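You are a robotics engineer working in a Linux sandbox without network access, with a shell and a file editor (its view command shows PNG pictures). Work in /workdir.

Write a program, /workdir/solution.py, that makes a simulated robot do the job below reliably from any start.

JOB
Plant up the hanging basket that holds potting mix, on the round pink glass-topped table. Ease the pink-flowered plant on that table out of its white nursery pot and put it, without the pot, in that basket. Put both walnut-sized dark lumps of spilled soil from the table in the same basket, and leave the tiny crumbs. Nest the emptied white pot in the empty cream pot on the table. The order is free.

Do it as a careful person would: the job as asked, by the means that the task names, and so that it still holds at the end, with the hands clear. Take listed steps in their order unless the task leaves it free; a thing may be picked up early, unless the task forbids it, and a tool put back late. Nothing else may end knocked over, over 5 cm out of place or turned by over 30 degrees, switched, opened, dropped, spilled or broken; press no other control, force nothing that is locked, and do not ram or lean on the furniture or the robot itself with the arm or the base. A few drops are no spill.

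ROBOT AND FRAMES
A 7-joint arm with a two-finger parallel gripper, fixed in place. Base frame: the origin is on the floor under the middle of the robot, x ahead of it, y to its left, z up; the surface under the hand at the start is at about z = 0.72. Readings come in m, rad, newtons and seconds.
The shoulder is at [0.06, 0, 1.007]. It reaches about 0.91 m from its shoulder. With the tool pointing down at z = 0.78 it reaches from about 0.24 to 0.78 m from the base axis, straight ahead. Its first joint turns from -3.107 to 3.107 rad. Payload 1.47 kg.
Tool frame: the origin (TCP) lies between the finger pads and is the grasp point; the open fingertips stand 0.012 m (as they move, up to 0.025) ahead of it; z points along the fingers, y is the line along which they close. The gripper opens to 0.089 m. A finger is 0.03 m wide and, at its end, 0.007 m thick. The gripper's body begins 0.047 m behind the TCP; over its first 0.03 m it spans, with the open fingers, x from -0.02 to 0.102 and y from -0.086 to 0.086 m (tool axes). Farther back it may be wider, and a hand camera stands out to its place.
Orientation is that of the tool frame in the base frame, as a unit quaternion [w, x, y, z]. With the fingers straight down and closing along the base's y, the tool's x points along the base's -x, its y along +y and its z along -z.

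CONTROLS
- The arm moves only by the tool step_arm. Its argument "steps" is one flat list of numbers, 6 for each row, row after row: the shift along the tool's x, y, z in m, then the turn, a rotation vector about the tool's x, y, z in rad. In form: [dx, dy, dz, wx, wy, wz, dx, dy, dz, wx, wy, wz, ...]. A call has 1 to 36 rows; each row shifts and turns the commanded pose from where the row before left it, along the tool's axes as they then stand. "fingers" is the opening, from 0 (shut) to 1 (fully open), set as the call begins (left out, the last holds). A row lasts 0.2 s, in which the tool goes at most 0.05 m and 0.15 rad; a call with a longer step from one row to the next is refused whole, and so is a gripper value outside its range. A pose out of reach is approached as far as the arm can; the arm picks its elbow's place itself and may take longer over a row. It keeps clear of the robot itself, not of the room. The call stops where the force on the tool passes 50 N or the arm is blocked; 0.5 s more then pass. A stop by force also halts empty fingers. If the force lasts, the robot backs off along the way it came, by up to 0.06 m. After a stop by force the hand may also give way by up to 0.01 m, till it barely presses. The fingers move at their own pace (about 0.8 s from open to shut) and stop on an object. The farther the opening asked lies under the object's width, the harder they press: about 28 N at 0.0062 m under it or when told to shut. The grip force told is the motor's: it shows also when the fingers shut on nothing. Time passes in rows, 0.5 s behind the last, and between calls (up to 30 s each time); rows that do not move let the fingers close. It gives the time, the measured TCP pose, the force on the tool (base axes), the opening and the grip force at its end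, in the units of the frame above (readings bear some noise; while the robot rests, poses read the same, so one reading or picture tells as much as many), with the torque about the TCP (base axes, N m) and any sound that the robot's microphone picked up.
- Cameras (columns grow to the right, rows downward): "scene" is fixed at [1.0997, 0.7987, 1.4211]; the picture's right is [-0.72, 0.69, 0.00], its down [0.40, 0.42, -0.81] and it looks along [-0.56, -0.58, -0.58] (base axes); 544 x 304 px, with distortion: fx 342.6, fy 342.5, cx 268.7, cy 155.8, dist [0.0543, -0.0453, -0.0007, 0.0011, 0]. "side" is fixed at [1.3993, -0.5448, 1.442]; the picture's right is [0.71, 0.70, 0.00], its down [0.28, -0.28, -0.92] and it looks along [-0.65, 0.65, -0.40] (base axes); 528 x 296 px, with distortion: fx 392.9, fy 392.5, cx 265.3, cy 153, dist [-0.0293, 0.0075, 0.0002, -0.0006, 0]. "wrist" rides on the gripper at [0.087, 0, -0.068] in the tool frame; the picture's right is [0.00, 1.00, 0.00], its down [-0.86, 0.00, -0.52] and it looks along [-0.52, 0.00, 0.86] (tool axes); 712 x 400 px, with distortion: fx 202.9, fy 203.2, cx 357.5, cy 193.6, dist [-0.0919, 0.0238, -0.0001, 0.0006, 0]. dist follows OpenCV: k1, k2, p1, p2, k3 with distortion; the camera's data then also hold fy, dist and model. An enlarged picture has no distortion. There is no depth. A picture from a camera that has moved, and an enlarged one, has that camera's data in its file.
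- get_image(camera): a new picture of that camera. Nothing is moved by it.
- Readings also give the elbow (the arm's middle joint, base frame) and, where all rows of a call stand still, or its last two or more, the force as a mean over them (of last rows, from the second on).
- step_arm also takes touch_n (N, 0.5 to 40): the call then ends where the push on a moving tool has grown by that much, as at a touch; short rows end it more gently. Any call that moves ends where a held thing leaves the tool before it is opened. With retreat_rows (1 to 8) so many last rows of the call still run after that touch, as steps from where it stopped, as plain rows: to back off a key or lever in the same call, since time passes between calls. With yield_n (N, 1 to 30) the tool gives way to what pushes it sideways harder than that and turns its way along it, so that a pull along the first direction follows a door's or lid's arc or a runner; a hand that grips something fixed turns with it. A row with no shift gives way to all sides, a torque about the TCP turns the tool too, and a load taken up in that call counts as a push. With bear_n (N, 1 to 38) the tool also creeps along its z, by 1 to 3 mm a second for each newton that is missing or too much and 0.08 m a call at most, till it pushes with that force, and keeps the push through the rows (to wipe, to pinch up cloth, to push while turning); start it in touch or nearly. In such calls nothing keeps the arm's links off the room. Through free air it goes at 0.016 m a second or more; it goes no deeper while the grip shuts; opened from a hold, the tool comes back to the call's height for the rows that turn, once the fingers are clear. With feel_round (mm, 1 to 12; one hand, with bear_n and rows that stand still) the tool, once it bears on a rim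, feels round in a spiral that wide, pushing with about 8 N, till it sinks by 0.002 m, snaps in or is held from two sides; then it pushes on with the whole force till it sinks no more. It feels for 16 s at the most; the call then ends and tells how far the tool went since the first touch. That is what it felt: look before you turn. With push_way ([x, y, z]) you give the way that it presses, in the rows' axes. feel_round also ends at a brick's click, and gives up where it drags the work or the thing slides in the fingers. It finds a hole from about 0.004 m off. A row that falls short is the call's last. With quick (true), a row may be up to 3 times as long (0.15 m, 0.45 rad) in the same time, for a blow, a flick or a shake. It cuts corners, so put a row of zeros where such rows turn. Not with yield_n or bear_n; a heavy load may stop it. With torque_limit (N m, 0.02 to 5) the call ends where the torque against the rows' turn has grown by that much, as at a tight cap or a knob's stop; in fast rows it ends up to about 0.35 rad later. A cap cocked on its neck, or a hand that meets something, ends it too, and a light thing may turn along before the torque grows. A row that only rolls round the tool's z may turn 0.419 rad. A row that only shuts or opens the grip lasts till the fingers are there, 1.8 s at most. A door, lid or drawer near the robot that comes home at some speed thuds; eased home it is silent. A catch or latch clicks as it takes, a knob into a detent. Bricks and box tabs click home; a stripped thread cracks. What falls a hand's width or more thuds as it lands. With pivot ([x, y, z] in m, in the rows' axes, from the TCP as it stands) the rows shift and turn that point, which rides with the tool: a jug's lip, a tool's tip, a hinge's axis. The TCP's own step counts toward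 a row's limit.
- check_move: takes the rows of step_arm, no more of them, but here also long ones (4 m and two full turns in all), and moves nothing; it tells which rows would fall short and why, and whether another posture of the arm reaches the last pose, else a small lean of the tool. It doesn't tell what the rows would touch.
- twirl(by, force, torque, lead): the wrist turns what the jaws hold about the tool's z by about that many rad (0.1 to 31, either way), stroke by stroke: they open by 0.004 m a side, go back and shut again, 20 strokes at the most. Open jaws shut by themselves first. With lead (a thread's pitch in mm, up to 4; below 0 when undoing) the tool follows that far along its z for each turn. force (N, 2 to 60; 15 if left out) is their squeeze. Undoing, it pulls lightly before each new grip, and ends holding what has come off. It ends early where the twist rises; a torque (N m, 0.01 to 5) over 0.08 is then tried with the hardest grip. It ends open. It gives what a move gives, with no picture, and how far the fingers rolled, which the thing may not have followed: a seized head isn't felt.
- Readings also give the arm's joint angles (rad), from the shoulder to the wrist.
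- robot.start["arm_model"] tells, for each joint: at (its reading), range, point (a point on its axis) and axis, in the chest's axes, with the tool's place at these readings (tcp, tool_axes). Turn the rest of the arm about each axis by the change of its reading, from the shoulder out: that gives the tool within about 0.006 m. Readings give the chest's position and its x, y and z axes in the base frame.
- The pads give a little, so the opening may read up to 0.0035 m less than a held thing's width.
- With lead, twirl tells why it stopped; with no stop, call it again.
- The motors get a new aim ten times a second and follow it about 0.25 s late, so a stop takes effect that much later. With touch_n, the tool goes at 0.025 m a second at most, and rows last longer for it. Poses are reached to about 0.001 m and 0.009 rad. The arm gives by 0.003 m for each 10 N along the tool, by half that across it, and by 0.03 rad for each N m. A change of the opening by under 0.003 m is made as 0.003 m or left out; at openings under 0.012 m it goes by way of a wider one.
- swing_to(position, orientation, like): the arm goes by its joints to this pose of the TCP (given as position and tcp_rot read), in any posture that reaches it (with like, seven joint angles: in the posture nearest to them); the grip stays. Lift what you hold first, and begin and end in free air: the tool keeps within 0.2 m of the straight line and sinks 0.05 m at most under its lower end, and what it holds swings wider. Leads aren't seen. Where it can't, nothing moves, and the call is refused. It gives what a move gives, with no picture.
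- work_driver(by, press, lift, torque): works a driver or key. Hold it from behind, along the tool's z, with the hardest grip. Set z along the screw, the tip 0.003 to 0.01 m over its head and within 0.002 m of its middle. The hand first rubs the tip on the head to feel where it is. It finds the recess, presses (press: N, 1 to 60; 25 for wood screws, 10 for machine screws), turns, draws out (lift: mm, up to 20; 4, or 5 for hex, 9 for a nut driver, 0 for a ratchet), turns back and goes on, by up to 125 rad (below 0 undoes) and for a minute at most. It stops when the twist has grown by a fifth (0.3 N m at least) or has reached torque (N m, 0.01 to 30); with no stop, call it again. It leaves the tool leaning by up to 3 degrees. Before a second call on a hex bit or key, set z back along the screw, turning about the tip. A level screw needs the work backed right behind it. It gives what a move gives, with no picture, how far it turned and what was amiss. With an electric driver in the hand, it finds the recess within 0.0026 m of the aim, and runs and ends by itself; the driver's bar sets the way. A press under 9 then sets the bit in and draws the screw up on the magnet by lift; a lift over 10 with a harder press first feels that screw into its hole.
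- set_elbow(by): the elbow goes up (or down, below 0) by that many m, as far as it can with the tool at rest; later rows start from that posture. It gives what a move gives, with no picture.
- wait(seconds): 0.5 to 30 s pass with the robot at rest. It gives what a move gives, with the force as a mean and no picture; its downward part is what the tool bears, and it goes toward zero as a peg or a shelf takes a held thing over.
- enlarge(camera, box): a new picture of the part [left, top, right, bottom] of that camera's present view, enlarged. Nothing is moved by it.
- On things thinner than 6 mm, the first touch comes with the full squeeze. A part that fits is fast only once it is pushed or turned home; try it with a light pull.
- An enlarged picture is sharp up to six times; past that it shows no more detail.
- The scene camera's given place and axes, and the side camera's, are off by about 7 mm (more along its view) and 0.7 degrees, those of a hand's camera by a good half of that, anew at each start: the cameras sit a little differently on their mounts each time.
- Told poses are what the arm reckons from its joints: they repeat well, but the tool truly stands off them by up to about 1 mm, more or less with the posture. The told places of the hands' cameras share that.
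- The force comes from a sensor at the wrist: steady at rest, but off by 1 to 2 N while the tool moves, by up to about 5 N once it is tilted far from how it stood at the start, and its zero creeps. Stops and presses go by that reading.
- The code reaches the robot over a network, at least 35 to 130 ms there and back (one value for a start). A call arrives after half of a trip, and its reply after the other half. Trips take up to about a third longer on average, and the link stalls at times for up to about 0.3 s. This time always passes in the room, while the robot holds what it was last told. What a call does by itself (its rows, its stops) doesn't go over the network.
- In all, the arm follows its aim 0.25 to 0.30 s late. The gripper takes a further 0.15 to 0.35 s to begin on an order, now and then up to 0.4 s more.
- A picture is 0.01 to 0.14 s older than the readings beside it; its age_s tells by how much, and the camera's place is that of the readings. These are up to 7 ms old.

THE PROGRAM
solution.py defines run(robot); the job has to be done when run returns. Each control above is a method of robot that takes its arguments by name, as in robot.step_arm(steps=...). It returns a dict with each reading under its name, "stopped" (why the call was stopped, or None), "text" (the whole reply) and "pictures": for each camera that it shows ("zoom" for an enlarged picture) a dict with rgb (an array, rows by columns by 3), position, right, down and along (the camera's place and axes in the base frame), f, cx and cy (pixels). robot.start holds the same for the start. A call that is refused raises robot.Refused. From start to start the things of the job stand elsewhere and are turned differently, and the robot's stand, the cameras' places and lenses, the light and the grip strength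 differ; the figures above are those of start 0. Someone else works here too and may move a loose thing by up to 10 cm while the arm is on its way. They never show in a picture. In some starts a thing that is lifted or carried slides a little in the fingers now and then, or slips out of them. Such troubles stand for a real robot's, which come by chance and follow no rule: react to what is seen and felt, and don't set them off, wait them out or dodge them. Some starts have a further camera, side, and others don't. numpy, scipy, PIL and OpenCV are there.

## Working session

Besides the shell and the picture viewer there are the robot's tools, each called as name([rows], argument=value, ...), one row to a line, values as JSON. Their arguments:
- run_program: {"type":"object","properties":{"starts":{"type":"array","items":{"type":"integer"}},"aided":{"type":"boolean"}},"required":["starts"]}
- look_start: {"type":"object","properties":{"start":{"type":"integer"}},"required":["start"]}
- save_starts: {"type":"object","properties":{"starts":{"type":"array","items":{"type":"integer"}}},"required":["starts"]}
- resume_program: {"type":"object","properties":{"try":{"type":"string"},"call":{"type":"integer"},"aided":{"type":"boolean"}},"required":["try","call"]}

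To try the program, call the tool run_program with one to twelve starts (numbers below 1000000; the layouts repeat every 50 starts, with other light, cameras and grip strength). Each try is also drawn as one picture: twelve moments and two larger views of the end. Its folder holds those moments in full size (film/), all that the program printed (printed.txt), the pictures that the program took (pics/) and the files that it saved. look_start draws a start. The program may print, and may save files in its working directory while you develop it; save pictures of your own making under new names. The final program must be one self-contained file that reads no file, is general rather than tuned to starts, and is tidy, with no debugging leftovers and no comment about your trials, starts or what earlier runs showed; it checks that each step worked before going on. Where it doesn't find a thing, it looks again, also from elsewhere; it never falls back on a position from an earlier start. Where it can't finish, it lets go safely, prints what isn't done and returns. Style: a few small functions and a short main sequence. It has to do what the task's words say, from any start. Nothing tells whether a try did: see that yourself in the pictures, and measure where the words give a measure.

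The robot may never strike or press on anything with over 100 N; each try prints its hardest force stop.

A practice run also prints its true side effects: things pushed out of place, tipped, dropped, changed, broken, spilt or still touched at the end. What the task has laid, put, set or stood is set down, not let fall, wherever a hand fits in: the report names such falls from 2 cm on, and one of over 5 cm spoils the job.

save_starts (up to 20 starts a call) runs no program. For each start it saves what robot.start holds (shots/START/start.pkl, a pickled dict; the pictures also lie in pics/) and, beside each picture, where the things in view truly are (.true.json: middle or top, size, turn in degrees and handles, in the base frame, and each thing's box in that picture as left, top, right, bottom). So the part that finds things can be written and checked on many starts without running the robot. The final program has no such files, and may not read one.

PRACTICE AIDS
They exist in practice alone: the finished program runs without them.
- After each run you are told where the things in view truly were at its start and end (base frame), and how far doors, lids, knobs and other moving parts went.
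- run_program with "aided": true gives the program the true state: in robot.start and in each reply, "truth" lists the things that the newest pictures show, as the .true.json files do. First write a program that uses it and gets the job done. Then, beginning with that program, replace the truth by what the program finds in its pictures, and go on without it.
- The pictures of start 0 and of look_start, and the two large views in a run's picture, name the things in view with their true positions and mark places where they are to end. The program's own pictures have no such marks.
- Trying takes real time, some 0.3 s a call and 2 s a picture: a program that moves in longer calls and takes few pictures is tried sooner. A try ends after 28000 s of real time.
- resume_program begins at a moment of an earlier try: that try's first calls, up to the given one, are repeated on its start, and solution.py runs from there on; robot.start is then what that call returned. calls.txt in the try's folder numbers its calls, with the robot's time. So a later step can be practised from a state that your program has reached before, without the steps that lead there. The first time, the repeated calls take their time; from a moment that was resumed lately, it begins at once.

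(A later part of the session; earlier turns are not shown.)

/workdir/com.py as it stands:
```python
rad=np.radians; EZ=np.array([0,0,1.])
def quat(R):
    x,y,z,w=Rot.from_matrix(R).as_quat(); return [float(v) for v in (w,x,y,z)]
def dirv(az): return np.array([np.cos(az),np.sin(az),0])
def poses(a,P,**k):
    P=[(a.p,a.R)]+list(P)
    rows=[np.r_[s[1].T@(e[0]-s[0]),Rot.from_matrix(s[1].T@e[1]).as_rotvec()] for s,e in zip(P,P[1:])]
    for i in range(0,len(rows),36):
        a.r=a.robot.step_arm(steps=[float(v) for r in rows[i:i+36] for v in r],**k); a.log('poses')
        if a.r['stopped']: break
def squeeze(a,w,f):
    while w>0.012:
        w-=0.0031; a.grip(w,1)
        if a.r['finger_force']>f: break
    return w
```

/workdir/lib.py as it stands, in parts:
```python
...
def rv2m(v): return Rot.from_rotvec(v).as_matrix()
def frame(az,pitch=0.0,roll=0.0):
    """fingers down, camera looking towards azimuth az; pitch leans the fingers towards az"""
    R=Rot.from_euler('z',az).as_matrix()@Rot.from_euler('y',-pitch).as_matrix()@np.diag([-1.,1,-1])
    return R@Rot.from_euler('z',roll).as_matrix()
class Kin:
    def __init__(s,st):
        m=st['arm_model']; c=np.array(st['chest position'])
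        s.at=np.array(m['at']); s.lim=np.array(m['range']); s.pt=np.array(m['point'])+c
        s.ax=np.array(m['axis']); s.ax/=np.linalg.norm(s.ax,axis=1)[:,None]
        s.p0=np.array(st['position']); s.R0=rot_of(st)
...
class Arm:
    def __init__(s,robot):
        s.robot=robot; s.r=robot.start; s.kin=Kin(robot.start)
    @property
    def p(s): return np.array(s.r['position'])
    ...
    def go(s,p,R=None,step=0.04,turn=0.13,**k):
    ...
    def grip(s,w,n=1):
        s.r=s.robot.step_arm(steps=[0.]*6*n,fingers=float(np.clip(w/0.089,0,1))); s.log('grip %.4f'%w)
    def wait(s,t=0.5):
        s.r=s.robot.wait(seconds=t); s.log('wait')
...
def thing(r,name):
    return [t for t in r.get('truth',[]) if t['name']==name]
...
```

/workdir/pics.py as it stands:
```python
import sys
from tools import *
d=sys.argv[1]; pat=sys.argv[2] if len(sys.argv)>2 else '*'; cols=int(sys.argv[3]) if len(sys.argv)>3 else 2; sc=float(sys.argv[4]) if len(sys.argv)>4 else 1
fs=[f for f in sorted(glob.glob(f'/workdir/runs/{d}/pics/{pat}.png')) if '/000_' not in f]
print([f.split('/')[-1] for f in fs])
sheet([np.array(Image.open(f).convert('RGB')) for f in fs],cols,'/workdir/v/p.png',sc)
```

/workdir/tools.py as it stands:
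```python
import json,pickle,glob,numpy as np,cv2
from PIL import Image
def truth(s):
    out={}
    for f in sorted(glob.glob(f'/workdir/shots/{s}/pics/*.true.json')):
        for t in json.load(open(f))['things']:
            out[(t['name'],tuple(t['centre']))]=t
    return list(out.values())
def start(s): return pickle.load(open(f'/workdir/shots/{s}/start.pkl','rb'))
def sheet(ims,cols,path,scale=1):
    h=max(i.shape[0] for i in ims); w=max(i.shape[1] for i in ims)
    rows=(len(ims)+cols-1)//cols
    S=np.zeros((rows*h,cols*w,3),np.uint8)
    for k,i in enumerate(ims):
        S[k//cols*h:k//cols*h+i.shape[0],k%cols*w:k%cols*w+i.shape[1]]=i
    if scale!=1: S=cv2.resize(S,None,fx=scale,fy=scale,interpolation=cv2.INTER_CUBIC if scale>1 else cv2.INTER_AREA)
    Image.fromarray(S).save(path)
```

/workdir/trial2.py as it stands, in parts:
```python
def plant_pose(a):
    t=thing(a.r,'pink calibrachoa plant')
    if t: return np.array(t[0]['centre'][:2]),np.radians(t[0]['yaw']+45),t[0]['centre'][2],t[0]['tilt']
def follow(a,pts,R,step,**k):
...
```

run_program(starts=[32], aided=true)

```text
start 32: the program ran to its end; ended at 88 s after 44 calls; force stops 0; side effects: none; picture: runs/028_start32/film.png
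truly, at the start (base frame, m): pink calibrachoa plant middle [0.413, 0.158, 0.776], turned -45.0 degrees; planted hanging basket middle [0.679, 0.379, 0.798], turned -35.0 degrees; soil clod middle [0.461, -0.002, 0.736], turned 84.0 degrees; soil clod middle [0.616, -0.016, 0.732], turned -16.0 degrees; pink calibrachoa nursery pot middle [0.413, 0.158, 0.781], turned -165.0 degrees; spare nursery pot middle [0.707, 0.057, 0.781], turned -45.0 degrees; pink calibrachoa shoots middle [0.412, 0.221, 0.901], turned to 0.2 degrees (shut 0.0, open -50.0); plant label middle [0.417, 0.374, 0.89], turned 51.0 degrees; pink calibrachoa shoots middle [0.473, 0.154, 0.904], turned to 0.1 degrees (shut 0.0, open -50.0); pink calibrachoa shoots middle [0.343, 0.167, 0.874], turned to 0.2 degrees (shut 0.0, open -50.0); plant food jar lid middle [0.395, 0.393, 0.88], turned -39.0 degrees; pink calibrachoa shoots middle [0.419, 0.096, 0.896], turned to 0.1 degrees (shut 0.0, open -50.0); plant food jar middle [0.395, 0.393, 0.803], turned -39.0 degrees
truly, at the end (base frame, m): pink calibrachoa plant middle [0.411, 0.175, 0.776], turned -39.0 degrees; planted hanging basket middle [0.679, 0.379, 0.798], turned -35.0 degrees; soil clod middle [0.567, 0.016, 0.736], turned -60.0 degrees; soil clod middle [0.653, -0.019, 0.732], turned -61.0 degrees; pink calibrachoa nursery pot middle [0.412, 0.172, 0.781], turned -160.0 degrees; spare nursery pot middle [0.707, 0.057, 0.781], turned -45.0 degrees; pink calibrachoa shoots middle [0.471, 0.177, 0.904], turned to 0.1 degrees (shut 0.0, open -50.0); pink calibrachoa shoots middle [0.422, 0.114, 0.896], turned to -0.1 degrees (shut 0.0, open -50.0); pink calibrachoa shoots middle [0.403, 0.238, 0.901], turned to 0.8 degrees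 (shut 0.0, open -50.0); pink calibrachoa shoots middle [0.34, 0.177, 0.873], turned to 0.6 degrees (shut 0.0, open -50.0); plant label middle [0.417, 0.374, 0.89], turned 51.0 degrees; plant food jar lid middle [0.395, 0.393, 0.88], turned -39.0 degrees; plant food jar middle [0.395, 0.393, 0.803], turned -39.0 degrees
truly, parts that move: pink calibrachoa shoots turns from 0 (shut) to -50 (open) degrees: 0.2 at the start, 0.2 to 0.2 on the way, 0.2 at the end; pink calibrachoa shoots turns from 0 (shut) to -50 (open) degrees: 0.1 at the start, 0.1 to 0.1 on the way, 0.1 at the end; pink calibrachoa shoots turns from 0 (shut) to -50 (open) degrees: 0.2 at the start, 0.2 to 0.2 on the way, 0.2 at the end; pink calibrachoa shoots turns from 0 (shut) to -50 (open) degrees: 0.1 at the start, 0.1 to 0.1 on the way, 0.1 at the end; pink calibrachoa shoots turns from 0 (shut) to -50 (open) degrees: -0.1 at the start, -0.1 to -0.1 on the way, -0.1 at the end; pink calibrachoa shoots turns from 0 (shut) to -50 (open) degrees: 0.6 at the start, 0.1 to 0.6 on the way, 0.1 at the end; pink calibrachoa shoots turns from 0 (shut) to -50 (open) degrees: 0.6 at the start, 0.6 to 0.6 on the way, 0.6 at the end; pink calibrachoa shoots turns from 0 (shut) to -50 (open) degrees: 0.8 at the start, 0.8 to 0.8 on the way, 0.8 at the end
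```

```bash
cd /workdir; cut -d'|' -f1 runs/028_start32/log.txt | cut -c1-160; tail -3 runs/028_start32/calls.txt | cut -c1-100; python3 pics.py 028_start32 '*zoom' 2 1
```

```text
go -> [0.582 0.303 1.138] F [0.1, 0.2, 0.2] T [-0.04, 0.03, 0.0] w 0.0887 0.1  
   SHORT 0.1 1.334 [0.574, 0.735, -0.169, 0.471, 0.12, 1.937, 0.553] time_s: 5.8 position: [0.5818, 0.3026, 1.1381] tcp_rot: [0.0, 1.0, -0.031, 0.001] ft_force:
go -> [ 0.461 -0.002  1.078] F [-0.1, 0.3, 0.1] T [-0.04, -0.02, -0.01] w 0.0621 0.0  
go -> [ 0.459 -0.003  0.796] F [-0.2, 0.4, 0.7] T [-0.04, -0.03, -0.01] w 0.0621 0.1  
go -> [ 0.462 -0.002  0.745] F [0.0, -0.1, 0.3] T [0.03, 0.01, 0.01] w 0.0621 0.1  
grip 0.0469 -> [ 0.461 -0.002  0.745] F [0.1, -0.1, 0.3] T [0.01, 0.03, 0.0] w 0.0467 0.0  
grip 0.0438 -> [ 0.461 -0.002  0.745] F [0.2, 0.0, 0.2] T [-0.01, 0.04, 0.01] w 0.044 0.1  
grip 0.0407 -> [ 0.461 -0.002  0.745] F [0.3, 0.0, 0.1] T [0.0, 0.04, 0.0] w 0.0408 0.1  
grip 0.0376 -> [ 0.461 -0.002  0.745] F [0.0, 0.1, 0.5] T [-0.01, 0.03, 0.01] w 0.0388 4.5  
wait -> [ 0.461 -0.002  0.745] F [0.2, 0.2, 0.7] T [-0.02, 0.04, 0.0] w 0.0388 5.0  
go -> [ 0.46  -0.003  1.05 ] F [-0.2, 0.2, 0.0] T [-0.03, -0.01, -0.01] w 0.0384 4.1  
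go -> [0.55  0.243 1.051] F [0.5, -0.3, 0.6] T [0.03, 0.07, 0.0] w 0.0367 0.0 in row 7: the held thing left the tool; th 
go -> [0.619 0.442 0.884] F [0.4, 0.4, 0.1] T [-0.06, 0.06, 0.0] w 0.0367 0.0  
   SHORT 0.007 0.003 [0.681, 1.166, -0.049, 0.466, 0.047, 1.51, 2.056] time_s: 26.7 position: [0.6189, 0.4423, 0.8842] tcp_rot: [-0.001, 0.766, -0.643, -0.001] 
go -> [0.62  0.444 0.838] F [0.1, 0.2, 0.9] T [-0.03, -0.05, 0.0] w 0.0367 0.1 in row 14: the force on the tool changed b 
grip 0.0487 -> [0.62  0.445 0.838] F [0.2, 0.0, 0.2] T [-0.03, -0.02, 0.0] w 0.0485 0.0  
go -> [0.619 0.445 0.877] F [0.4, 0.5, 0.3] T [-0.06, 0.06, -0.01] w 0.0488 0.1  
   SHORT 0.173 0.007 [0.684, 1.203, -0.049, 0.417, 0.04, 1.518, 2.063] time_s: 33.8 position: [0.6192, 0.4453, 0.8774] tcp_rot: [-0.001, 0.765, -0.643, 0.003] f
go -> [ 0.615 -0.017  1.078] F [-0.2, 0.2, 0.2] T [-0.03, -0.01, 0.0] w 0.0627 0.0  
go -> [ 0.617 -0.015  0.796] F [0.0, 0.2, -0.2] T [-0.03, 0.01, 0.0] w 0.0627 0.1  
go -> [ 0.616 -0.016  0.744] F [0.2, 0.2, 0.2] T [-0.04, 0.02, 0.01] w 0.0627 0.1  
grip 0.0469 -> [ 0.616 -0.016  0.744] F [0.1, 0.3, 0.1] T [-0.04, 0.02, 0.01] w 0.0467 0.0  
grip 0.0438 -> [ 0.616 -0.016  0.744] F [0.1, 0.3, 0.2] T [-0.04, 0.01, 0.01] w 0.0435 0.0  
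grip 0.0407 -> [ 0.616 -0.016  0.744] F [0.0, 0.3, 0.2] T [-0.04, 0.0, 0.01] w 0.0408 0.1  
grip 0.0376 -> [ 0.616 -0.016  0.744] F [0.1, 0.3, 0.4] T [-0.04, 0.01, 0.0] w 0.0376 0.1  
grip 0.0345 -> [ 0.616 -0.016  0.744] F [-0.5, 0.6, 2.4] T [-0.03, 0.08, 0.02] w 0.0348 0.1  
grip 0.0314 -> [ 0.616 -0.015  0.745] F [0.2, 0.9, 2.6] T [-0.05, 0.05, -0.01] w 0.0313 0.0  
grip 0.0283 -> [ 0.615 -0.017  0.745] F [0.5, -1.1, 2.7] T [-0.06, 0.05, 0.01] w 0.0284 0.0  
grip 0.0252 -> [ 0.615 -0.016  0.745] F [0.0, -0.4, 2.9] T [-0.03, 0.03, 0.0] w 0.0245 0.0  
grip 0.0221 -> [ 0.616 -0.016  0.745] F [-1.3, 0.4, 4.9] T [-0.02, 0.03, 0.0] w 0.0216 0.0  
grip 0.0190 -> [ 0.616 -0.016  0.745] F [-0.9, 0.6, 4.9] T [-0.07, 0.03, 0.01] w 0.0189 0.1  
grip 0.0159 -> [ 0.616 -0.016  0.745] F [-0.4, 0.6, 4.9] T [0.0, 0.07, 0.0] w 0.0156 0.2  
grip 0.0128 -> [ 0.616 -0.016  0.745] F [-0.4, -0.1, 3.7] T [0.0, 0.02, 0.01] w 0.0121 0.1  
grip 0.0097 -> [ 0.616 -0.016  0.745] F [-0.5, -0.1, 4.0] T [-0.01, 0.0, 0.0] w 0.0088 0.0  
wait -> [ 0.616 -0.016  0.745] F [-0.6, 0.0, 4.1] T [-0.01, 0.0, 0.0] w 0.0088 0.2  
go -> [ 0.616 -0.017  1.05 ] F [0.0, 0.4, 0.3] T [-0.07, 0.0, 0.0] w 0.0092 0.0  
go -> [0.688 0.194 1.048] F [0.0, 0.4, 0.1] T [-0.06, -0.01, 0.0] w 0.0088 0.0  
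   SHORT 0.113 0.37 [0.311, 0.923, -0.044, 0.421, 0.035, 1.801, 1.319] time_s: 68.0 position: [0.6875, 0.1944, 1.0479] tcp_rot: [0.001, 0.871, -0.491, 0.0] ft_f
go -> [0.708 0.259 0.943] F [-0.2, 0.3, -1.8] T [-0.05, -0.02, 0.01] w 0.0092 0.0  
   SHORT 0.077 0.139 [0.384, 1.134, -0.035, 0.349, 0.037, 1.662, 1.63] time_s: 69.6 position: [0.7075, 0.2592, 0.943] tcp_rot: [0.0, 0.809, -0.588, -0.003] ft_f
go -> [0.718 0.286 0.835] F [0.3, 0.5, 1.1] T [-0.01, 0.0, -0.01] w 0.0088 0.1 in row 31: the force on the tool changed b 
grip 0.0208 -> [0.719 0.286 0.836] F [0.2, 0.8, 0.6] T [-0.09, 0.01, 0.0] w 0.0207 0.0  
go -> [0.719 0.287 0.862] F [0.2, 0.4, 0.5] T [-0.05, 0.03, 0.0] w 0.0207 0.0  
   SHORT 0.188 0.042 [0.417, 1.23, -0.026, 0.41, 0.021, 1.492, 1.763] time_s: 78.9 position: [0.7187, 0.2873, 0.8622] tcp_rot: [-0.003, 0.779, -0.627, 0.003] ft
go -> [0.714 0.289 0.876] F [0.3, 0.3, -0.6] T [-0.05, 0.05, 0.02] w 0.0207 0.1  
   SHORT 0.249 0.041 [0.422, 1.201, -0.026, 0.426, 0.023, 1.513, 1.766] time_s: 79.7 position: [0.714, 0.2887, 0.8755] tcp_rot: [0.0, 0.779, -0.627, 0.001] ft_f
go -> [0.449 0.161 1.12 ] F [0.4, 0.8, -0.4] T [-0.11, 0.04, 0.02] w 0.0207 0.1  
wait -> [0.449 0.161 1.12 ] F [0.1, 0.4, 0.1] T [-0.06, 0.02, 0.0] w 0.0207 0.1  
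42 86.3 s step_arm
43 86.4 s get_image
44 87.5 s wait
['003_zoom.png', '053_zoom.png']
```

View /workdir/v/p.png

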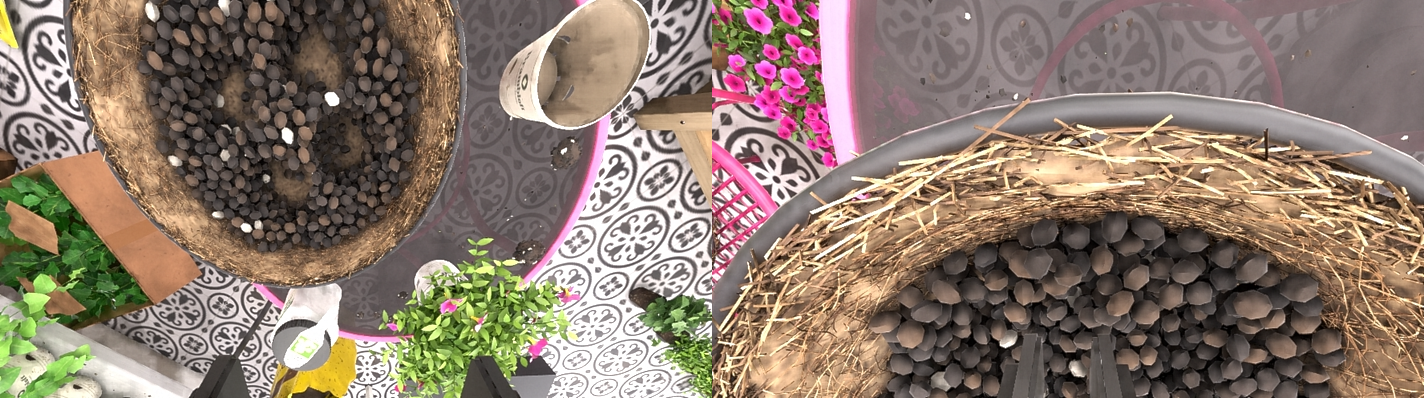

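```bash
cd /workdir
cat > e17.py <<'E'
def clods(a):
    robot=a.robot
    B=np.array(thing(a.r,'planted hanging basket')[0]['centre']); P=plant_pose(a)[0]
    cl=thing(a.r,'soil clod')
    for i,c in enumerate(cl):
        d=P-c['centre'][:2]; az=np.arctan2(d[1],d[0])
        R=frame(az,rad(22)); p=np.r_[c['centre'][:2],0.748]-0.012*dirv(az)*0.4; zt=R[:,2]
        a.go(np.r_[(p-0.2*zt)[:2],1.05],R,fingers=0.75); a.go(p-0.1*zt,R); a.go(p,R,step=0.01)
        squeeze(a,0.05,7); a.wait()
        a.go(p-0.15*zt,R); a.go(np.r_[a.p[:2]+[0.05,0],1.0],R)
        q=np.r_[B[:2]+0.1*dirv(rad(-70 if i else 150))[:2],1.0]; R=frame(rad(65),rad(20))
        a.go(np.r_[B[:2]-[0.03,0.15],1.02],R); a.go(q,R); a.go(q-[0,0,0.12],R); a.go(q-[0,0,0.24],R,step=0.004,touch_n=1.5)
        a.grip(a.r['grip_width']+0.012); a.go(q+[0,0,0.02],R); a.go(np.r_[B[:2]-[0.05,0.2],1.05],R)
def run(robot):
    a=Arm(robot); clods(a)
    a.go([0.45,0.16,1.1],frame(rad(-45))); robot.get_image(camera='side'); a.wait()
E
cat lib.py trial2.py com.py e17.py > solution.py
```

```text
(no output)
```

run_program(starts=[0], aided=true)

```text
start 0: the program ran to its end; ended at 80 s after 37 calls; force stops 0; side effects: none; picture: runs/029_start0/film.png
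truly, at the start (base frame, m): pink calibrachoa plant middle [0.413, 0.158, 0.776], turned -45.0 degrees; planted hanging basket middle [0.679, 0.379, 0.798], turned -35.0 degrees; soil clod middle [0.441, -0.01, 0.736], turned 29.0 degrees; soil clod middle [0.57, 0.038, 0.732], turned -29.0 degrees; pink calibrachoa nursery pot middle [0.413, 0.158, 0.781], turned -165.0 degrees; spare nursery pot middle [0.707, 0.057, 0.781], turned -45.0 degrees; plant label middle [0.417, 0.374, 0.89], turned 51.0 degrees; plant food jar lid middle [0.395, 0.393, 0.88], turned -39.0 degrees; pink calibrachoa shoots middle [0.412, 0.221, 0.901], turned to 0.2 degrees (shut 0.0, open -50.0); plant food jar middle [0.395, 0.393, 0.803], turned -39.0 degrees; pink calibrachoa shoots middle [0.343, 0.167, 0.874], turned to 0.2 degrees (shut 0.0, open -50.0); pink calibrachoa shoots middle [0.473, 0.154, 0.904], turned to 0.1 degrees (shut 0.0, open -50.0); pink calibrachoa shoots middle [0.419, 0.096, 0.896], turned to 0.1 degrees (shut 0.0, open -50.0); basket hanger hook middle [0.481, 0.474, 0.723], turned 15.0 degrees
truly, at the end (base frame, m): pink calibrachoa plant middle [0.413, 0.158, 0.776], turned -45.0 degrees; planted hanging basket middle [0.679, 0.379, 0.798], turned -35.0 degrees; soil clod middle [0.595, 0.398, 0.804], turned 38.0 degrees; soil clod middle [0.571, 0.04, 0.732], turned -19.0 degrees; pink calibrachoa nursery pot middle [0.413, 0.158, 0.781], turned -165.0 degrees; spare nursery pot middle [0.708, 0.057, 0.781], turned -46.0 degrees; pink calibrachoa shoots middle [0.473, 0.154, 0.904], turned to 0.1 degrees (shut 0.0, open -50.0); pink calibrachoa shoots middle [0.412, 0.221, 0.901], turned to 0.2 degrees (shut 0.0, open -50.0); pink calibrachoa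 shoots middle [0.419, 0.096, 0.896], turned to 0.1 degrees (shut 0.0, open -50.0); pink calibrachoa shoots middle [0.343, 0.167, 0.874], turned to 0.2 degrees (shut 0.0, open -50.0); plant label middle [0.417, 0.374, 0.89], turned 51.0 degrees; plant food jar lid middle [0.395, 0.393, 0.88], turned -39.0 degrees; plant food jar middle [0.395, 0.393, 0.803], turned -39.0 degrees; soil crumb middle [0.339, 0.305, 0.724], turned -45.0 degrees; basket hanger cord middle [0.498, 0.392, 0.723]
truly, parts that move: pink calibrachoa shoots turns from 0 (shut) to -50 (open) degrees: 0.2 at the start, 0.2 to 0.2 on the way, 0.2 at the end; pink calibrachoa shoots turns from 0 (shut) to -50 (open) degrees: 0.2 at the start, 0.2 to 0.2 on the way, 0.2 at the end; pink calibrachoa shoots turns from 0 (shut) to -50 (open) degrees: 0.1 at the start, 0.1 to 0.1 on the way, 0.1 at the end; pink calibrachoa shoots turns from 0 (shut) to -50 (open) degrees: 0.1 at the start, 0.1 to 0.1 on the way, 0.1 at the end
```

```bash
cd /workdir; cut -d'|' -f1 runs/029_start0/log.txt | cut -c1-130; tail -2 runs/029_start0/calls.txt | cut -c1-100
```

```text
go -> [ 0.454 -0.089  1.05 ] F [0.4, 1.0, -0.3] T [-0.13, 0.05, 0.01] w 0.0668 0.2  
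go -> [ 0.448 -0.053  0.84 ] F [0.3, 0.9, -0.1] T [-0.14, 0.04, 0.01] w 0.0668 0.0  
go -> [ 0.442 -0.015  0.748] F [0.2, 0.6, -0.4] T [-0.08, 0.04, 0.01] w 0.0668 0.0  
grip 0.0469 -> [ 0.444 -0.015  0.75 ] F [1.8, 2.2, 3.3] T [-0.21, 0.15, 0.04] w 0.0488 0.1  
grip 0.0438 -> [ 0.442 -0.016  0.75 ] F [-2.1, 0.1, 7.2] T [-0.24, 0.31, 0.03] w 0.0455 5.6  
grip 0.0407 -> [ 0.442 -0.016  0.75 ] F [-3.0, -0.3, 7.2] T [-0.21, 0.33, 0.03] w 0.0445 13.3  
wait -> [ 0.442 -0.016  0.75 ] F [-2.9, -0.2, 7.2] T [-0.24, 0.34, 0.02] w 0.0445 13.1  
go -> [ 0.451 -0.069  0.885] F [0.3, 0.9, 0.2] T [-0.16, 0.04, 0.0] w 0.0445 11.8  
go -> [ 0.501 -0.069  1.   ] F [0.5, 1.3, -0.5] T [-0.16, 0.08, 0.02] w 0.0439 11.1  
go -> [0.65  0.23  1.021] F [0.5, 0.4, -0.5] T [-0.08, 0.06, 0.01] w 0.0436 10.1  
go -> [0.591 0.428 0.999] F [0.2, 1.0, -0.8] T [-0.12, 0.02, -0.01] w 0.0436 9.9  
go -> [0.592 0.429 0.88 ] F [0.4, 0.7, -0.8] T [-0.09, 0.05, 0.0] w 0.0436 9.7  
go -> [0.592 0.429 0.852] F [0.6, 0.5, -0.3] T [-0.07, 0.07, 0.01] w 0.0436 9.6 in row 9: the force on the tool changed by 
grip 0.0556 -> [0.593 0.429 0.852] F [1.0, 0.4, 0.2] T [-0.1, 0.03, -0.01] w 0.0553 0.0  
go -> [0.592 0.427 1.019] F [0.5, 1.0, -1.0] T [-0.12, 0.06, 0.0] w 0.0553 0.1  
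go -> [0.628 0.18  1.051] F [0.3, 0.6, 0.1] T [-0.09, 0.06, 0.0] w 0.0553 0.1  
go -> [ 0.633 -0.012  1.05 ] F [0.5, 0.6, 0.1] T [-0.1, 0.06, 0.03] w 0.0664 0.1  
go -> [0.604 0.014 0.842] F [0.0, 0.6, 0.7] T [-0.11, -0.05, 0.01] w 0.0664 0.1  
go -> [0.574 0.036 0.747] F [0.1, 0.4, 0.5] T [-0.08, -0.02, 0.01] w 0.0664 0.1  
grip 0.0469 -> [0.574 0.035 0.747] F [0.1, 0.3, 1.0] T [-0.1, 0.0, 0.02] w 0.0464 0.5  
grip 0.0438 -> [0.574 0.035 0.748] F [0.0, 0.0, 1.3] T [-0.11, 0.03, 0.01] w 0.0436 0.6  
grip 0.0407 -> [0.574 0.036 0.748] F [0.6, 1.0, 2.7] T [-0.1, 0.06, 0.0] w 0.0403 0.1  
grip 0.0376 -> [0.574 0.036 0.748] F [0.3, 0.4, 4.2] T [-0.06, 0.03, 0.03] w 0.0367 4.5  
grip 0.0345 -> [0.574 0.036 0.748] F [-0.4, 0.4, 3.9] T [0.0, 0.03, 0.02] w 0.0367 7.2  
wait -> [0.574 0.036 0.748] F [-0.4, 0.5, 3.9] T [-0.02, 0.03, 0.03] w 0.0367 7.4  
go -> [0.6   0.015 0.827] F [0.3, 0.4, 0.4] T [-0.07, 0.01, 0.01] w 0.0331 0.0 in row 3: the held thing left the tool; th 
go -> [0.65  0.015 1.   ] F [0.3, 0.5, 0.3] T [-0.07, 0.02, 0.01] w 0.0331 0.0  
go -> [0.649 0.229 1.019] F [0.5, 0.6, -0.4] T [-0.07, 0.05, 0.01] w 0.0331 0.1  
go -> [0.713 0.285 1.   ] F [0.2, 0.6, -0.6] T [-0.07, 0.0, -0.01] w 0.0331 0.1  
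go -> [0.715 0.285 0.882] F [0.2, 0.5, -0.3] T [-0.07, 0.03, 0.0] w 0.0331 0.1  
go -> [0.714 0.285 0.834] F [0.4, 0.7, -0.3] T [-0.08, 0.08, 0.01] w 0.0331 0.0 in row 14: the force on the tool changed b 
grip 0.0451 -> [0.714 0.285 0.834] F [-0.3, 0.3, 1.1] T [-0.18, 0.14, 0.02] w 0.0452 0.1  
go -> [0.714 0.285 1.02 ] F [0.6, 0.6, -0.2] T [-0.08, 0.08, 0.01] w 0.0452 0.1  
go -> [0.629 0.178 1.049] F [0.4, 0.7, -0.5] T [-0.1, 0.04, -0.01] w 0.0452 0.1  
go -> [0.45  0.161 1.101] F [0.3, -0.3, 0.1] T [0.04, 0.02, 0.0] w 0.0452 0.1  
wait -> [0.45  0.161 1.101] F [0.3, -0.3, 0.2] T [0.04, 0.03, 0.0] w 0.0452 0.2  
36 78.9 s get_image
37 80.0 s wait
```

```bash
cd /workdir; cat > e18.py <<'E'
def run(robot):
    a=Arm(robot); a.kin=Kin(ST0)
    B=np.array([0.679,0.379]); p=np.array([0.571,0.04,0.7445]); R=frame(rad(-19+90+0))
    a.go([0.571,0.0,1.05],R,fingers=0.7); a.go(p+[0,0,0.06],R); robot.enlarge(camera='wrist',box=[280,130,440,220]); a.go(p,R,step=0.01)
    squeeze(a,0.05,9); a.wait()
    a.go(np.r_[p[:2],1.0],R)
    q=np.r_[B+0.1*dirv(rad(-70))[:2],1.0]; R=frame(rad(65),rad(20))
    a.go(q,R); a.go(q-[0,0,0.12],R); a.go(q-[0,0,0.24],R,step=0.004,touch_n=1.5)
    a.grip(a.r['grip_width']+0.012); a.go(q+[0,0,0.02],R); a.go(np.r_[B-[0.05,0.2],1.05],R)
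    a.go([0.45,0.16,1.1],frame(rad(-45))); robot.get_image(camera='side'); a.wait()
E
python3 - <<'E'
from tools import *
st=start(0)
d={k:(st[k] if k=='arm_model' else list(st[k])) for k in ('arm_model','chest position','position','tcp_rot')}
open('st0.py','w').write('ST0='+repr(json.loads(json.dumps(d,default=lambda x:np.array(x).tolist())))+'\n')
s=open('lib.py').read()
s=s.replace("s.kin=Kin(robot.start)","s.kin=Kin(robot.start if 'arm_model' in robot.start and robot.start['time_s']==0 else ST0)")
open('lib.py','w').write(s)
E
cat lib.py st0.py trial2.py com.py e18.py > solution.py
```

```text
(no output)
```

resume_program(try="runs/029_start0", call=37, aided=true)

```text
start 0: the program ran to its end; ended at 124 s after 20 calls; force stops 0; side effects: none; picture: runs/030_start0/film.png
truly, at the start (base frame, m): pink calibrachoa plant middle [0.413, 0.158, 0.776], turned -45.0 degrees; planted hanging basket middle [0.679, 0.379, 0.798], turned -35.0 degrees; soil clod middle [0.441, -0.01, 0.736], turned 29.0 degrees; soil clod middle [0.57, 0.038, 0.732], turned -29.0 degrees; pink calibrachoa nursery pot middle [0.413, 0.158, 0.781], turned -165.0 degrees; spare nursery pot middle [0.707, 0.057, 0.781], turned -45.0 degrees; plant label middle [0.417, 0.374, 0.89], turned 51.0 degrees; plant food jar lid middle [0.395, 0.393, 0.88], turned -39.0 degrees; pink calibrachoa shoots middle [0.412, 0.221, 0.901], turned to 0.2 degrees (shut 0.0, open -50.0); plant food jar middle [0.395, 0.393, 0.803], turned -39.0 degrees; pink calibrachoa shoots middle [0.343, 0.167, 0.874], turned to 0.2 degrees (shut 0.0, open -50.0); pink calibrachoa shoots middle [0.473, 0.154, 0.904], turned to 0.1 degrees (shut 0.0, open -50.0); pink calibrachoa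 shoots middle [0.419, 0.096, 0.896], turned to 0.1 degrees (shut 0.0, open -50.0); basket hanger hook middle [0.481, 0.474, 0.723], turned 15.0 degrees
truly, at the end (base frame, m): pink calibrachoa plant middle [0.413, 0.158, 0.776], turned -45.0 degrees; planted hanging basket middle [0.679, 0.379, 0.798], turned -35.0 degrees; soil clod middle [0.596, 0.398, 0.804], turned 38.0 degrees; soil clod middle [0.715, 0.288, 0.827], turned -26.0 degrees; pink calibrachoa nursery pot middle [0.413, 0.158, 0.781], turned -165.0 degrees; spare nursery pot middle [0.708, 0.057, 0.781], turned -46.0 degrees; pink calibrachoa shoots middle [0.473, 0.154, 0.904], turned to 0.1 degrees (shut 0.0, open -50.0); pink calibrachoa shoots middle [0.412, 0.221, 0.901], turned to 0.2 degrees (shut 0.0, open -50.0); pink calibrachoa shoots middle [0.419, 0.096, 0.896], turned to 0.1 degrees (shut 0.0, open -50.0); pink calibrachoa shoots middle [0.343, 0.167, 0.874], turned to 0.2 degrees (shut 0.0, open -50.0); plant label middle [0.417, 0.374, 0.89], turned 51.0 degrees; plant food jar lid middle [0.395, 0.393, 0.88], turned -39.0 degrees; plant food jar middle [0.395, 0.393, 0.803], turned -39.0 degrees; soil crumb middle [0.336, 0.272, 0.725], turned -45.0 degrees; soil crumb middle [0.339, 0.305, 0.724], turned -45.0 degrees; basket hanger cord middle [0.498, 0.392, 0.723]
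truly, parts that move: pink calibrachoa shoots turns from 0 (shut) to -50 (open) degrees: 0.2 at the start, 0.2 to 0.2 on the way, 0.2 at the end; pink calibrachoa shoots turns from 0 (shut) to -50 (open) degrees: 0.2 at the start, 0.2 to 0.2 on the way, 0.2 at the end; pink calibrachoa shoots turns from 0 (shut) to -50 (open) degrees: 0.1 at the start, 0.1 to 0.1 on the way, 0.1 at the end; pink calibrachoa shoots turns from 0 (shut) to -50 (open) degrees: 0.1 at the start, 0.1 to 0.1 on the way, 0.1 at the end
```

```bash
cd /workdir; cut -d'|' -f1 runs/030_start0/log.txt | cut -c1-130 | sed -n 3,14p; tail -1 runs/030_start0/calls.txt
cat > e19.py <<'E'
def laydown(a,az,w=0.0,end=62,ztip=0.90):
    P,yaw,_,_=plant_pose(a); P=np.r_[P,0]; u=dirv(az); R=frame(az)
    land=P+Rot.from_euler('z',yaw).apply([0.024,0.006,0])
    a.go(land+[0,0,1.03],R,fingers=0.0)
    follow(a,[land+[0,0,0.965],P+[0,0,0.95],P+[0,0,ztip+0.025]],R,0.003,touch_n=6)
    if w: a.grip(w)
    E=P+0.0375*u+[0,0,0.72]; ax=np.cross(EZ,u); p0=a.p
    for t0 in range(0,end,10):
        poses(a,[(E+rv2m(ax*rad(t))@(p0-E),rv2m(ax*rad(t))@R) for t in np.arange(t0+2,min(t0+10,end)+0.1,2)])
    a.robot.get_image(camera='side')
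    a.go(a.p-a.R[:,2]*0.1,a.R,step=0.01); a.wait()
    a.go(a.p+[0,0,0.2],a.R)
def run(robot):
    a=Arm(robot)
    laydown(a,rad(-50))
    a.go([0.45,0.1,1.08],frame(rad(130))); robot.get_image(camera='wrist'); robot.get_image(camera='side'); a.wait()
E
cat lib.py st0.py trial2.py com.py e19.py > solution.py
```

```text
go -> [0.571 0.041 0.744] F [0.2, -0.2, 0.3] T [0.02, 0.03, -0.01] w 0.0625 0.0  
grip 0.0469 -> [0.571 0.041 0.744] F [0.4, -0.3, 0.2] T [0.03, 0.05, -0.01] w 0.0472 0.1  
grip 0.0438 -> [0.571 0.041 0.744] F [0.3, -0.2, 0.2] T [0.02, 0.04, -0.01] w 0.0432 0.0  
grip 0.0407 -> [0.571 0.041 0.744] F [0.4, -0.4, 0.4] T [0.05, 0.05, -0.01] w 0.0409 0.2  
grip 0.0376 -> [0.571 0.041 0.744] F [0.4, -0.2, 0.3] T [0.03, 0.05, -0.01] w 0.04 4.8  
grip 0.0345 -> [0.571 0.041 0.745] F [0.2, -0.2, 0.4] T [0.02, 0.04, -0.01] w 0.0389 13.5  
wait -> [0.571 0.041 0.745] F [0.2, -0.2, 0.7] T [0.02, 0.05, -0.01] w 0.0389 13.5  
go -> [0.57  0.039 0.999] F [0.0, -0.1, -0.3] T [0.01, -0.01, 0.01] w 0.0389 13.8  
go -> [0.714 0.284 1.001] F [0.3, 1.0, -0.5] T [-0.14, 0.05, -0.01] w 0.0389 14.0  
go -> [0.713 0.285 0.88 ] F [0.3, 0.9, -0.8] T [-0.11, 0.02, -0.01] w 0.0389 13.8  
go -> [0.713 0.286 0.837] F [0.8, 1.0, 0.2] T [-0.13, 0.1, 0.0] w 0.0389 13.6 in row 13: the force on the tool changed b 
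grip 0.0509 -> [0.713 0.286 0.837] F [0.9, 0.9, -0.1] T [-0.13, 0.12, 0.01] w 0.0504 0.1  
57 124.1 s wait
```

resume_program(try="runs/030_start0", call=57, aided=true)

```text
start 0: the program ran to its end; ended at 155 s after 17 calls; force stops 1, the hardest at 50 N; side effects: none; picture: runs/031_start0/film.png
truly, at the start (base frame, m): pink calibrachoa plant middle [0.413, 0.158, 0.776], turned -45.0 degrees; planted hanging basket middle [0.679, 0.379, 0.798], turned -35.0 degrees; soil clod middle [0.441, -0.01, 0.736], turned 29.0 degrees; soil clod middle [0.57, 0.038, 0.732], turned -29.0 degrees; pink calibrachoa nursery pot middle [0.413, 0.158, 0.781], turned -165.0 degrees; spare nursery pot middle [0.707, 0.057, 0.781], turned -45.0 degrees; plant label middle [0.417, 0.374, 0.89], turned 51.0 degrees; plant food jar lid middle [0.395, 0.393, 0.88], turned -39.0 degrees; pink calibrachoa shoots middle [0.412, 0.221, 0.901], turned to 0.2 degrees (shut 0.0, open -50.0); plant food jar middle [0.395, 0.393, 0.803], turned -39.0 degrees; pink calibrachoa shoots middle [0.343, 0.167, 0.874], turned to 0.2 degrees (shut 0.0, open -50.0); pink calibrachoa shoots middle [0.473, 0.154, 0.904], turned to 0.1 degrees (shut 0.0, open -50.0); pink calibrachoa shoots middle [0.419, 0.096, 0.896], turned to 0.1 degrees (shut 0.0, open -50.0); basket hanger hook middle [0.481, 0.474, 0.723], turned 15.0 degrees
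truly, at the end (base frame, m): pink calibrachoa plant middle [0.413, 0.158, 0.776], turned -45.0 degrees; planted hanging basket middle [0.679, 0.379, 0.798], turned -35.0 degrees; soil clod middle [0.596, 0.398, 0.804], turned 38.0 degrees; soil clod middle [0.715, 0.289, 0.827], turned -23.0 degrees; pink calibrachoa nursery pot middle [0.413, 0.158, 0.781], turned -165.0 degrees; spare nursery pot middle [0.708, 0.057, 0.781], turned -46.0 degrees; pink calibrachoa shoots middle [0.475, 0.154, 0.903], turned to 1.3 degrees (shut 0.0, open -50.0); pink calibrachoa shoots middle [0.419, 0.096, 0.896], turned to 0.2 degrees (shut 0.0, open -50.0); pink calibrachoa shoots middle [0.412, 0.221, 0.901], turned to 0.2 degrees (shut 0.0, open -50.0); pink calibrachoa shoots middle [0.343, 0.166, 0.874], turned to 0.2 degrees (shut 0.0, open -50.0); plant label middle [0.417, 0.374, 0.89], turned 51.0 degrees; plant food jar lid middle [0.395, 0.393, 0.88], turned -39.0 degrees; plant food jar middle [0.395, 0.393, 0.803], turned -39.0 degrees
truly, parts that move: pink calibrachoa shoots turns from 0 (shut) to -50 (open) degrees: 0.2 at the start, 0.2 to 0.2 on the way, 0.2 at the end; pink calibrachoa shoots turns from 0 (shut) to -50 (open) degrees: 0.2 at the start, 0.2 to 0.2 on the way, 0.2 at the end; pink calibrachoa shoots turns from 0 (shut) to -50 (open) degrees: 0.1 at the start, 0.1 to 1.3 on the way, 1.3 at the end; pink calibrachoa shoots turns from 0 (shut) to -50 (open) degrees: 0.1 at the start, 0.1 to 0.2 on the way, 0.2 at the end
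```

```bash
cd /workdir; cut -c1-200 runs/031_start0/log.txt; tail -1 runs/031_start0/calls.txt; python3 pics.py 031_start0 '*' 3 0.9
```

```text
go -> [0.436 0.164 1.03 ] F [0.3, -0.3, 0.2] T [0.05, 0.05, 0.0] w 0.0 20.7  | pl [0.413, 0.158, 0.776] y-45 t0 pot [0.413, 0.158, 0.781] t0 sh 0.1 0.2 0.2 0.1
follow -> [0.438 0.165 0.991] F [0.3, -0.2, 1.6] T [0.01, -0.02, 0.01] w 0.0 20.4 in row 16: the force on the tool changed b | pl [0.413, 0.158, 0.776] y-45 t0 pot [0.413, 0.158, 0.781] t0 sh 0.2 0.2 
poses -> [0.468 0.128 0.991] F [0.3, 0.3, 0.5] T [-0.06, 0.03, 0.01] w 0.0 20.2  | pl [0.413, 0.158, 0.776] y-45 t0 pot [0.413, 0.158, 0.781] t0 sh 1.3 0.2 0.2 0.2
poses -> [0.499 0.093 0.983] F [0.6, 0.6, 0.3] T [-0.1, 0.05, 0.02] w 0.0 20.5  | pl [0.413, 0.158, 0.776] y-45 t0 pot [0.413, 0.158, 0.781] t0 sh 1.3 0.2 0.2 0.2
poses -> [0.527 0.058 0.969] F [0.7, 0.9, 0.4] T [-0.15, 0.06, 0.07] w 0.0 20.5  | pl [0.413, 0.158, 0.776] y-45 t0 pot [0.413, 0.158, 0.781] t0 sh 1.3 0.2 0.2 0.2
poses -> [0.554 0.026 0.946] F [0.6, 1.3, 0.6] T [-0.19, 0.02, 0.1] w 0.0 20.8  | pl [0.413, 0.158, 0.776] y-45 t0 pot [0.413, 0.158, 0.781] t0 sh 1.3 0.2 0.2 0.2
poses -> [ 0.577 -0.002  0.915] F [0.7, 1.6, 0.8] T [-0.22, 0.0, 0.15] w 0.0 19.8  | pl [0.413, 0.158, 0.776] y-45 t0 pot [0.413, 0.158, 0.781] t0 sh 1.3 0.2 0.2 0.2
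poses -> [ 0.596 -0.026  0.878] F [1.1, 2.5, 0.7] T [-0.25, 0.01, 0.25] w 0.0 20.7  | pl [0.413, 0.158, 0.776] y-45 t0 pot [0.413, 0.158, 0.781] t0 sh 1.3 0.2 0.2 0.2
poses -> [ 0.596 -0.026  0.879] F [0.9, 1.8, 0.8] T [-0.22, 0.0, 0.19] w 0.0 20.5  | pl [0.413, 0.158, 0.776] y-45 t0 pot [0.413, 0.158, 0.781] t0 sh 1.3 0.2 0.2 0.2
go -> [ 0.596 -0.026  0.879] F [0.9, 1.9, 0.8] T [-0.23, -0.01, 0.2] w 0.0 20.0  | pl [0.413, 0.158, 0.776] y-45 t0 pot [0.413, 0.158, 0.781] t0 sh 1.3 0.2 0.2 0.2
   SHORT 0.099 0.003 [-0.349, 1.347, 0.171, 0.372, 0.51, 2.267, -2.346] time_s: 144.9 position: [0.5963, -0.0264, 0.879] tcp_rot: [-0.453, 0.367, 0.784, 0.213] ft_force: [0.9, 1.9, 0.8] wrist_torque: 
wait -> [ 0.596 -0.026  0.878] F [0.8, 1.9, 0.9] T [-0.23, -0.02, 0.19] w 0.0 20.4  | pl [0.413, 0.158, 0.776] y-45 t0 pot [0.413, 0.158, 0.781] t0 sh 1.3 0.2 0.2 0.2
go -> [ 0.594 -0.026  0.911] F [1.0, 1.9, 0.8] T [-0.23, 0.0, 0.23] w 0.0 20.7  | pl [0.413, 0.158, 0.776] y-45 t0 pot [0.413, 0.158, 0.781] t0 sh 1.3 0.2 0.2 0.2
   SHORT 0.167 0.002 [-0.38, 1.29, 0.297, 0.407, 0.431, 2.279, -2.292] time_s: 147.3 position: [0.5939, -0.0259, 0.9106] tcp_rot: [-0.453, 0.367, 0.784, 0.214] ft_force: [1.0, 1.9, 0.8] wrist_torque: 
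go -> [0.45  0.099 1.08 ] F [0.5, 0.0, 0.2] T [0.0, 0.06, -0.01] w 0.0 20.6  | pl [0.413, 0.158, 0.776] y-45 t0 pot [0.413, 0.158, 0.781] t0 sh 1.3 0.2 0.2 0.2
wait -> [0.45  0.099 1.08 ] F [0.3, -0.1, 0.2] T [0.01, 0.04, -0.01] w 0.0 20.1  | pl [0.413, 0.158, 0.776] y-45 t0 pot [0.413, 0.158, 0.781] t0 sh 1.3 0.2 0.2 0.2
74 154.5 s wait
['090_side.png', '096_wrist.png', '097_side.png']
```

View /workdir/v/p.png

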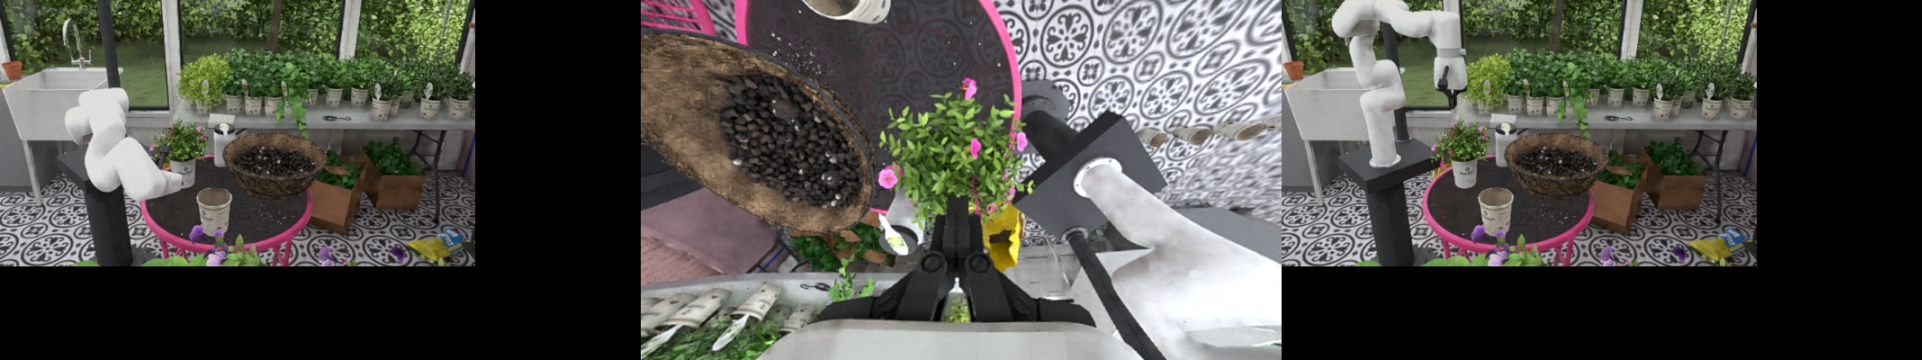

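```bash
cd /workdir; ls runs/008_*/ | head -30; ls e*.py v | tr '\n' ' '; grep -l "0.024" e*.py; sed -n 55,62p runs/031_start0/calls.txt; grep -n "0.024" e*.py | head -5
```

```text
runs/008_start0/:
calls.txt
film
film.png
log.txt
pics
printed.txt
probe.npy
solution.py

runs/008_start24/:
calls.txt
film
film.png
log.txt
pics
printed.txt
probe.npy
solution.py

runs/008_start32/:
calls.txt
film
film.png
log.txt
pics
printed.txt
probe.npy
solution.py

e1.py e10.py e11.py e12.py e13.py e14.py e15.py e16.py e17.py e18.py e19.py e2.py e3.py e4.py e5.py e6.py e7.py e8.py e9.py  v: a.png b.png bask.png ortho.png p.png e19.py
e9.py
55 123.5 s step_arm
56 123.6 s get_image
57 124.7 s wait
58 126.3 s step_arm
59 130.2 s step_arm
60 131.9 s step_arm
61 134.4 s step_arm
62 136.2 s step_arm
e19.py:3:    land=P+Rot.from_euler('z',yaw).apply([0.024,0.006,0])
e9.py:7:    a.grip(0.0); a.go(at(0.024,0.006,1.0),R); a.go(at(0.024,0.006,0.975),R)
e9.py:8:    follow(a,[at(0.024,0.006,0.94)],R,0.002,touch_n=12)
```

```bash
cd /workdir; cat e9.py | head -20; for s in 0 24 32; do python3 -c "
import numpy as np
a=np.load('runs/008_start$s/probe.npy'); print(a.shape); print(np.round(a[:3],3))"; done; sed -n '/^def run/,$p' runs/008_start0/solution.py; ls runs | tr '\n' ' '
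```

```text
def run(robot):
    a=Arm(robot); k=which(robot)
    a.go([0.42,0.1,1.12],frame(-1.5))
    P,yaw,_,_=plant_pose(a); Rz=Rot.from_euler('z',yaw).as_matrix()
    at=lambda x,y,z: np.r_[P,z+0.025]+Rz@[x,y,0]
    R=frame(yaw+np.pi/2)
    a.grip(0.0); a.go(at(0.024,0.006,1.0),R); a.go(at(0.024,0.006,0.975),R)
    follow(a,[at(0.024,0.006,0.94)],R,0.002,touch_n=12)
    follow(a,[at(0.0,0.0,0.935)],R,0.002,touch_n=12)
    def show(t): print(t,'%.3f w %.3f %d'%(a.p[2]-0.025,a.r['grip_width'],a.r['finger_force']),a.F,shs(a),state(a.r).split('pot')[0][5:])
    if k==0:
        follow(a,[at(0,0,0.905)],R,0.003); show('')
        for z,w in ((0.905,0.03),(0.905,0.06),(0.905,0.089),(0.89,0.089),(0.88,0.089),(0.87,0.089),(0.86,0.089),(0.85,0.089),(0.84,0.089),(0.83,0.089)):
            a.grip(w); a.go(at(0,0,z),R,step=0.003,touch_n=10); show('')
            if a.F[2]>15: break
    else:
        R=frame(yaw+np.pi/4); a.go(a.p,R,turn=0.05)
        z=0.91
        for i in range(14):
            a.go(at(0,0,z),R,step=0.003,touch_n=10); show('c')
(60, 10)
[[ 0.    -0.012  0.958  0.     0.    -0.1    0.    -0.4   -0.1    1.2  ]
 [ 0.     0.     0.954  0.     0.     0.     0.     0.5   -1.     2.3  ]
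 [ 0.     0.012  0.956  0.9    0.     0.     0.    -0.1   -0.2    0.   ]]
(60, 10)
[[ 0.    -0.012  0.957  0.3    0.     0.     0.    -0.2    0.    -0.1  ]
 [ 0.     0.     0.954  0.     0.    -0.2    0.     0.2    0.8    4.1  ]
 [ 0.     0.012  0.958  0.     0.    -0.2    0.     0.     0.6    2.8  ]]
(60, 10)
[[ 0.    -0.012  0.953  1.2    0.     0.     0.    -0.3   -1.2    2.6  ]
 [ 0.     0.     0.956  0.     0.     0.6    0.     0.    -0.5    1.7  ]
 [ 0.     0.012  0.954  0.     0.    -0.3    0.    -0.2   -0.3    3.4  ]]
def run(robot):
    a=Arm(robot); a.log=lambda *x:None
    k={0:0,32:1,24:2,44:3}[which(robot)]
    def pose():
        t=thing(a.r,'pink calibrachoa plant')[0]; y=np.radians(t['yaw']+45+90*k)
        return np.array(t['centre'][:2]),y
    def sh():
        s=state(a.r).split('sh ')[1].split(); return np.array([float(x) if x!='-' else 0 for x in s])
    P,y=pose()
    off=np.pi/2 if k in (2,3) else -np.pi/2
    a.go([*P,1.1],frame(-1.5)); a.grip(0.0,5)
    out=[]
    for t in (0,-0.03,0.03,-0.06,0.06):
        z=1.015
        for rad in np.arange(-0.012,0.125,0.012):
            P,y=pose(); u=np.array([np.cos(y),np.sin(y)]); v=np.array([-u[1],u[0]])
            q=P+rad*u+t*v; R=frame([y-np.pi/2,y+np.pi/2,y+np.pi/2,y-np.pi/2][k])
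            z=min(1.015,z+0.022)
            a.go([*q,max(z,a.p[2])],R); a.go([*q,z],R)
            s0=sh(); F0=a.F; P0=pose()[0]
            while z>0.90:
                z-=0.003; a.go([*q,z],R)
                d=sh()-s0
                if np.abs(d).max()>0.25 or a.F[2]-F0[2]>0.8 or np.linalg.norm(pose()[0]-P0)>0.0015: break
            out.append([t,rad,a.p[2]-0.025,*d,*(a.F-F0)])
            a.go([*q,min(1.015,z+0.022)],R)
        a.go([*q,1.03],R)
    np.save('probe.npy',out)
004_start0 005_start0 006_start0 006_start1 006_start2 006_start3 007_start0 008_start0 008_start24 008_start32 008_start44 009_start0 009_start24 009_start32 010_start0 011_start0 011_start24 011_start32 011_start46 012_start0 012_start32 013_start0 013_start32 014_start0 014_start32 015_start32 016_start0 017_start0 017_start32 018_start0 018_start32 019_start0 020_start0 020_start32 021_start0 021_start32 022_start32 023_start32 024_start32 025_start32 026_start32 027_start32 028_start32 029_start0 030_start0 031_start0 
```

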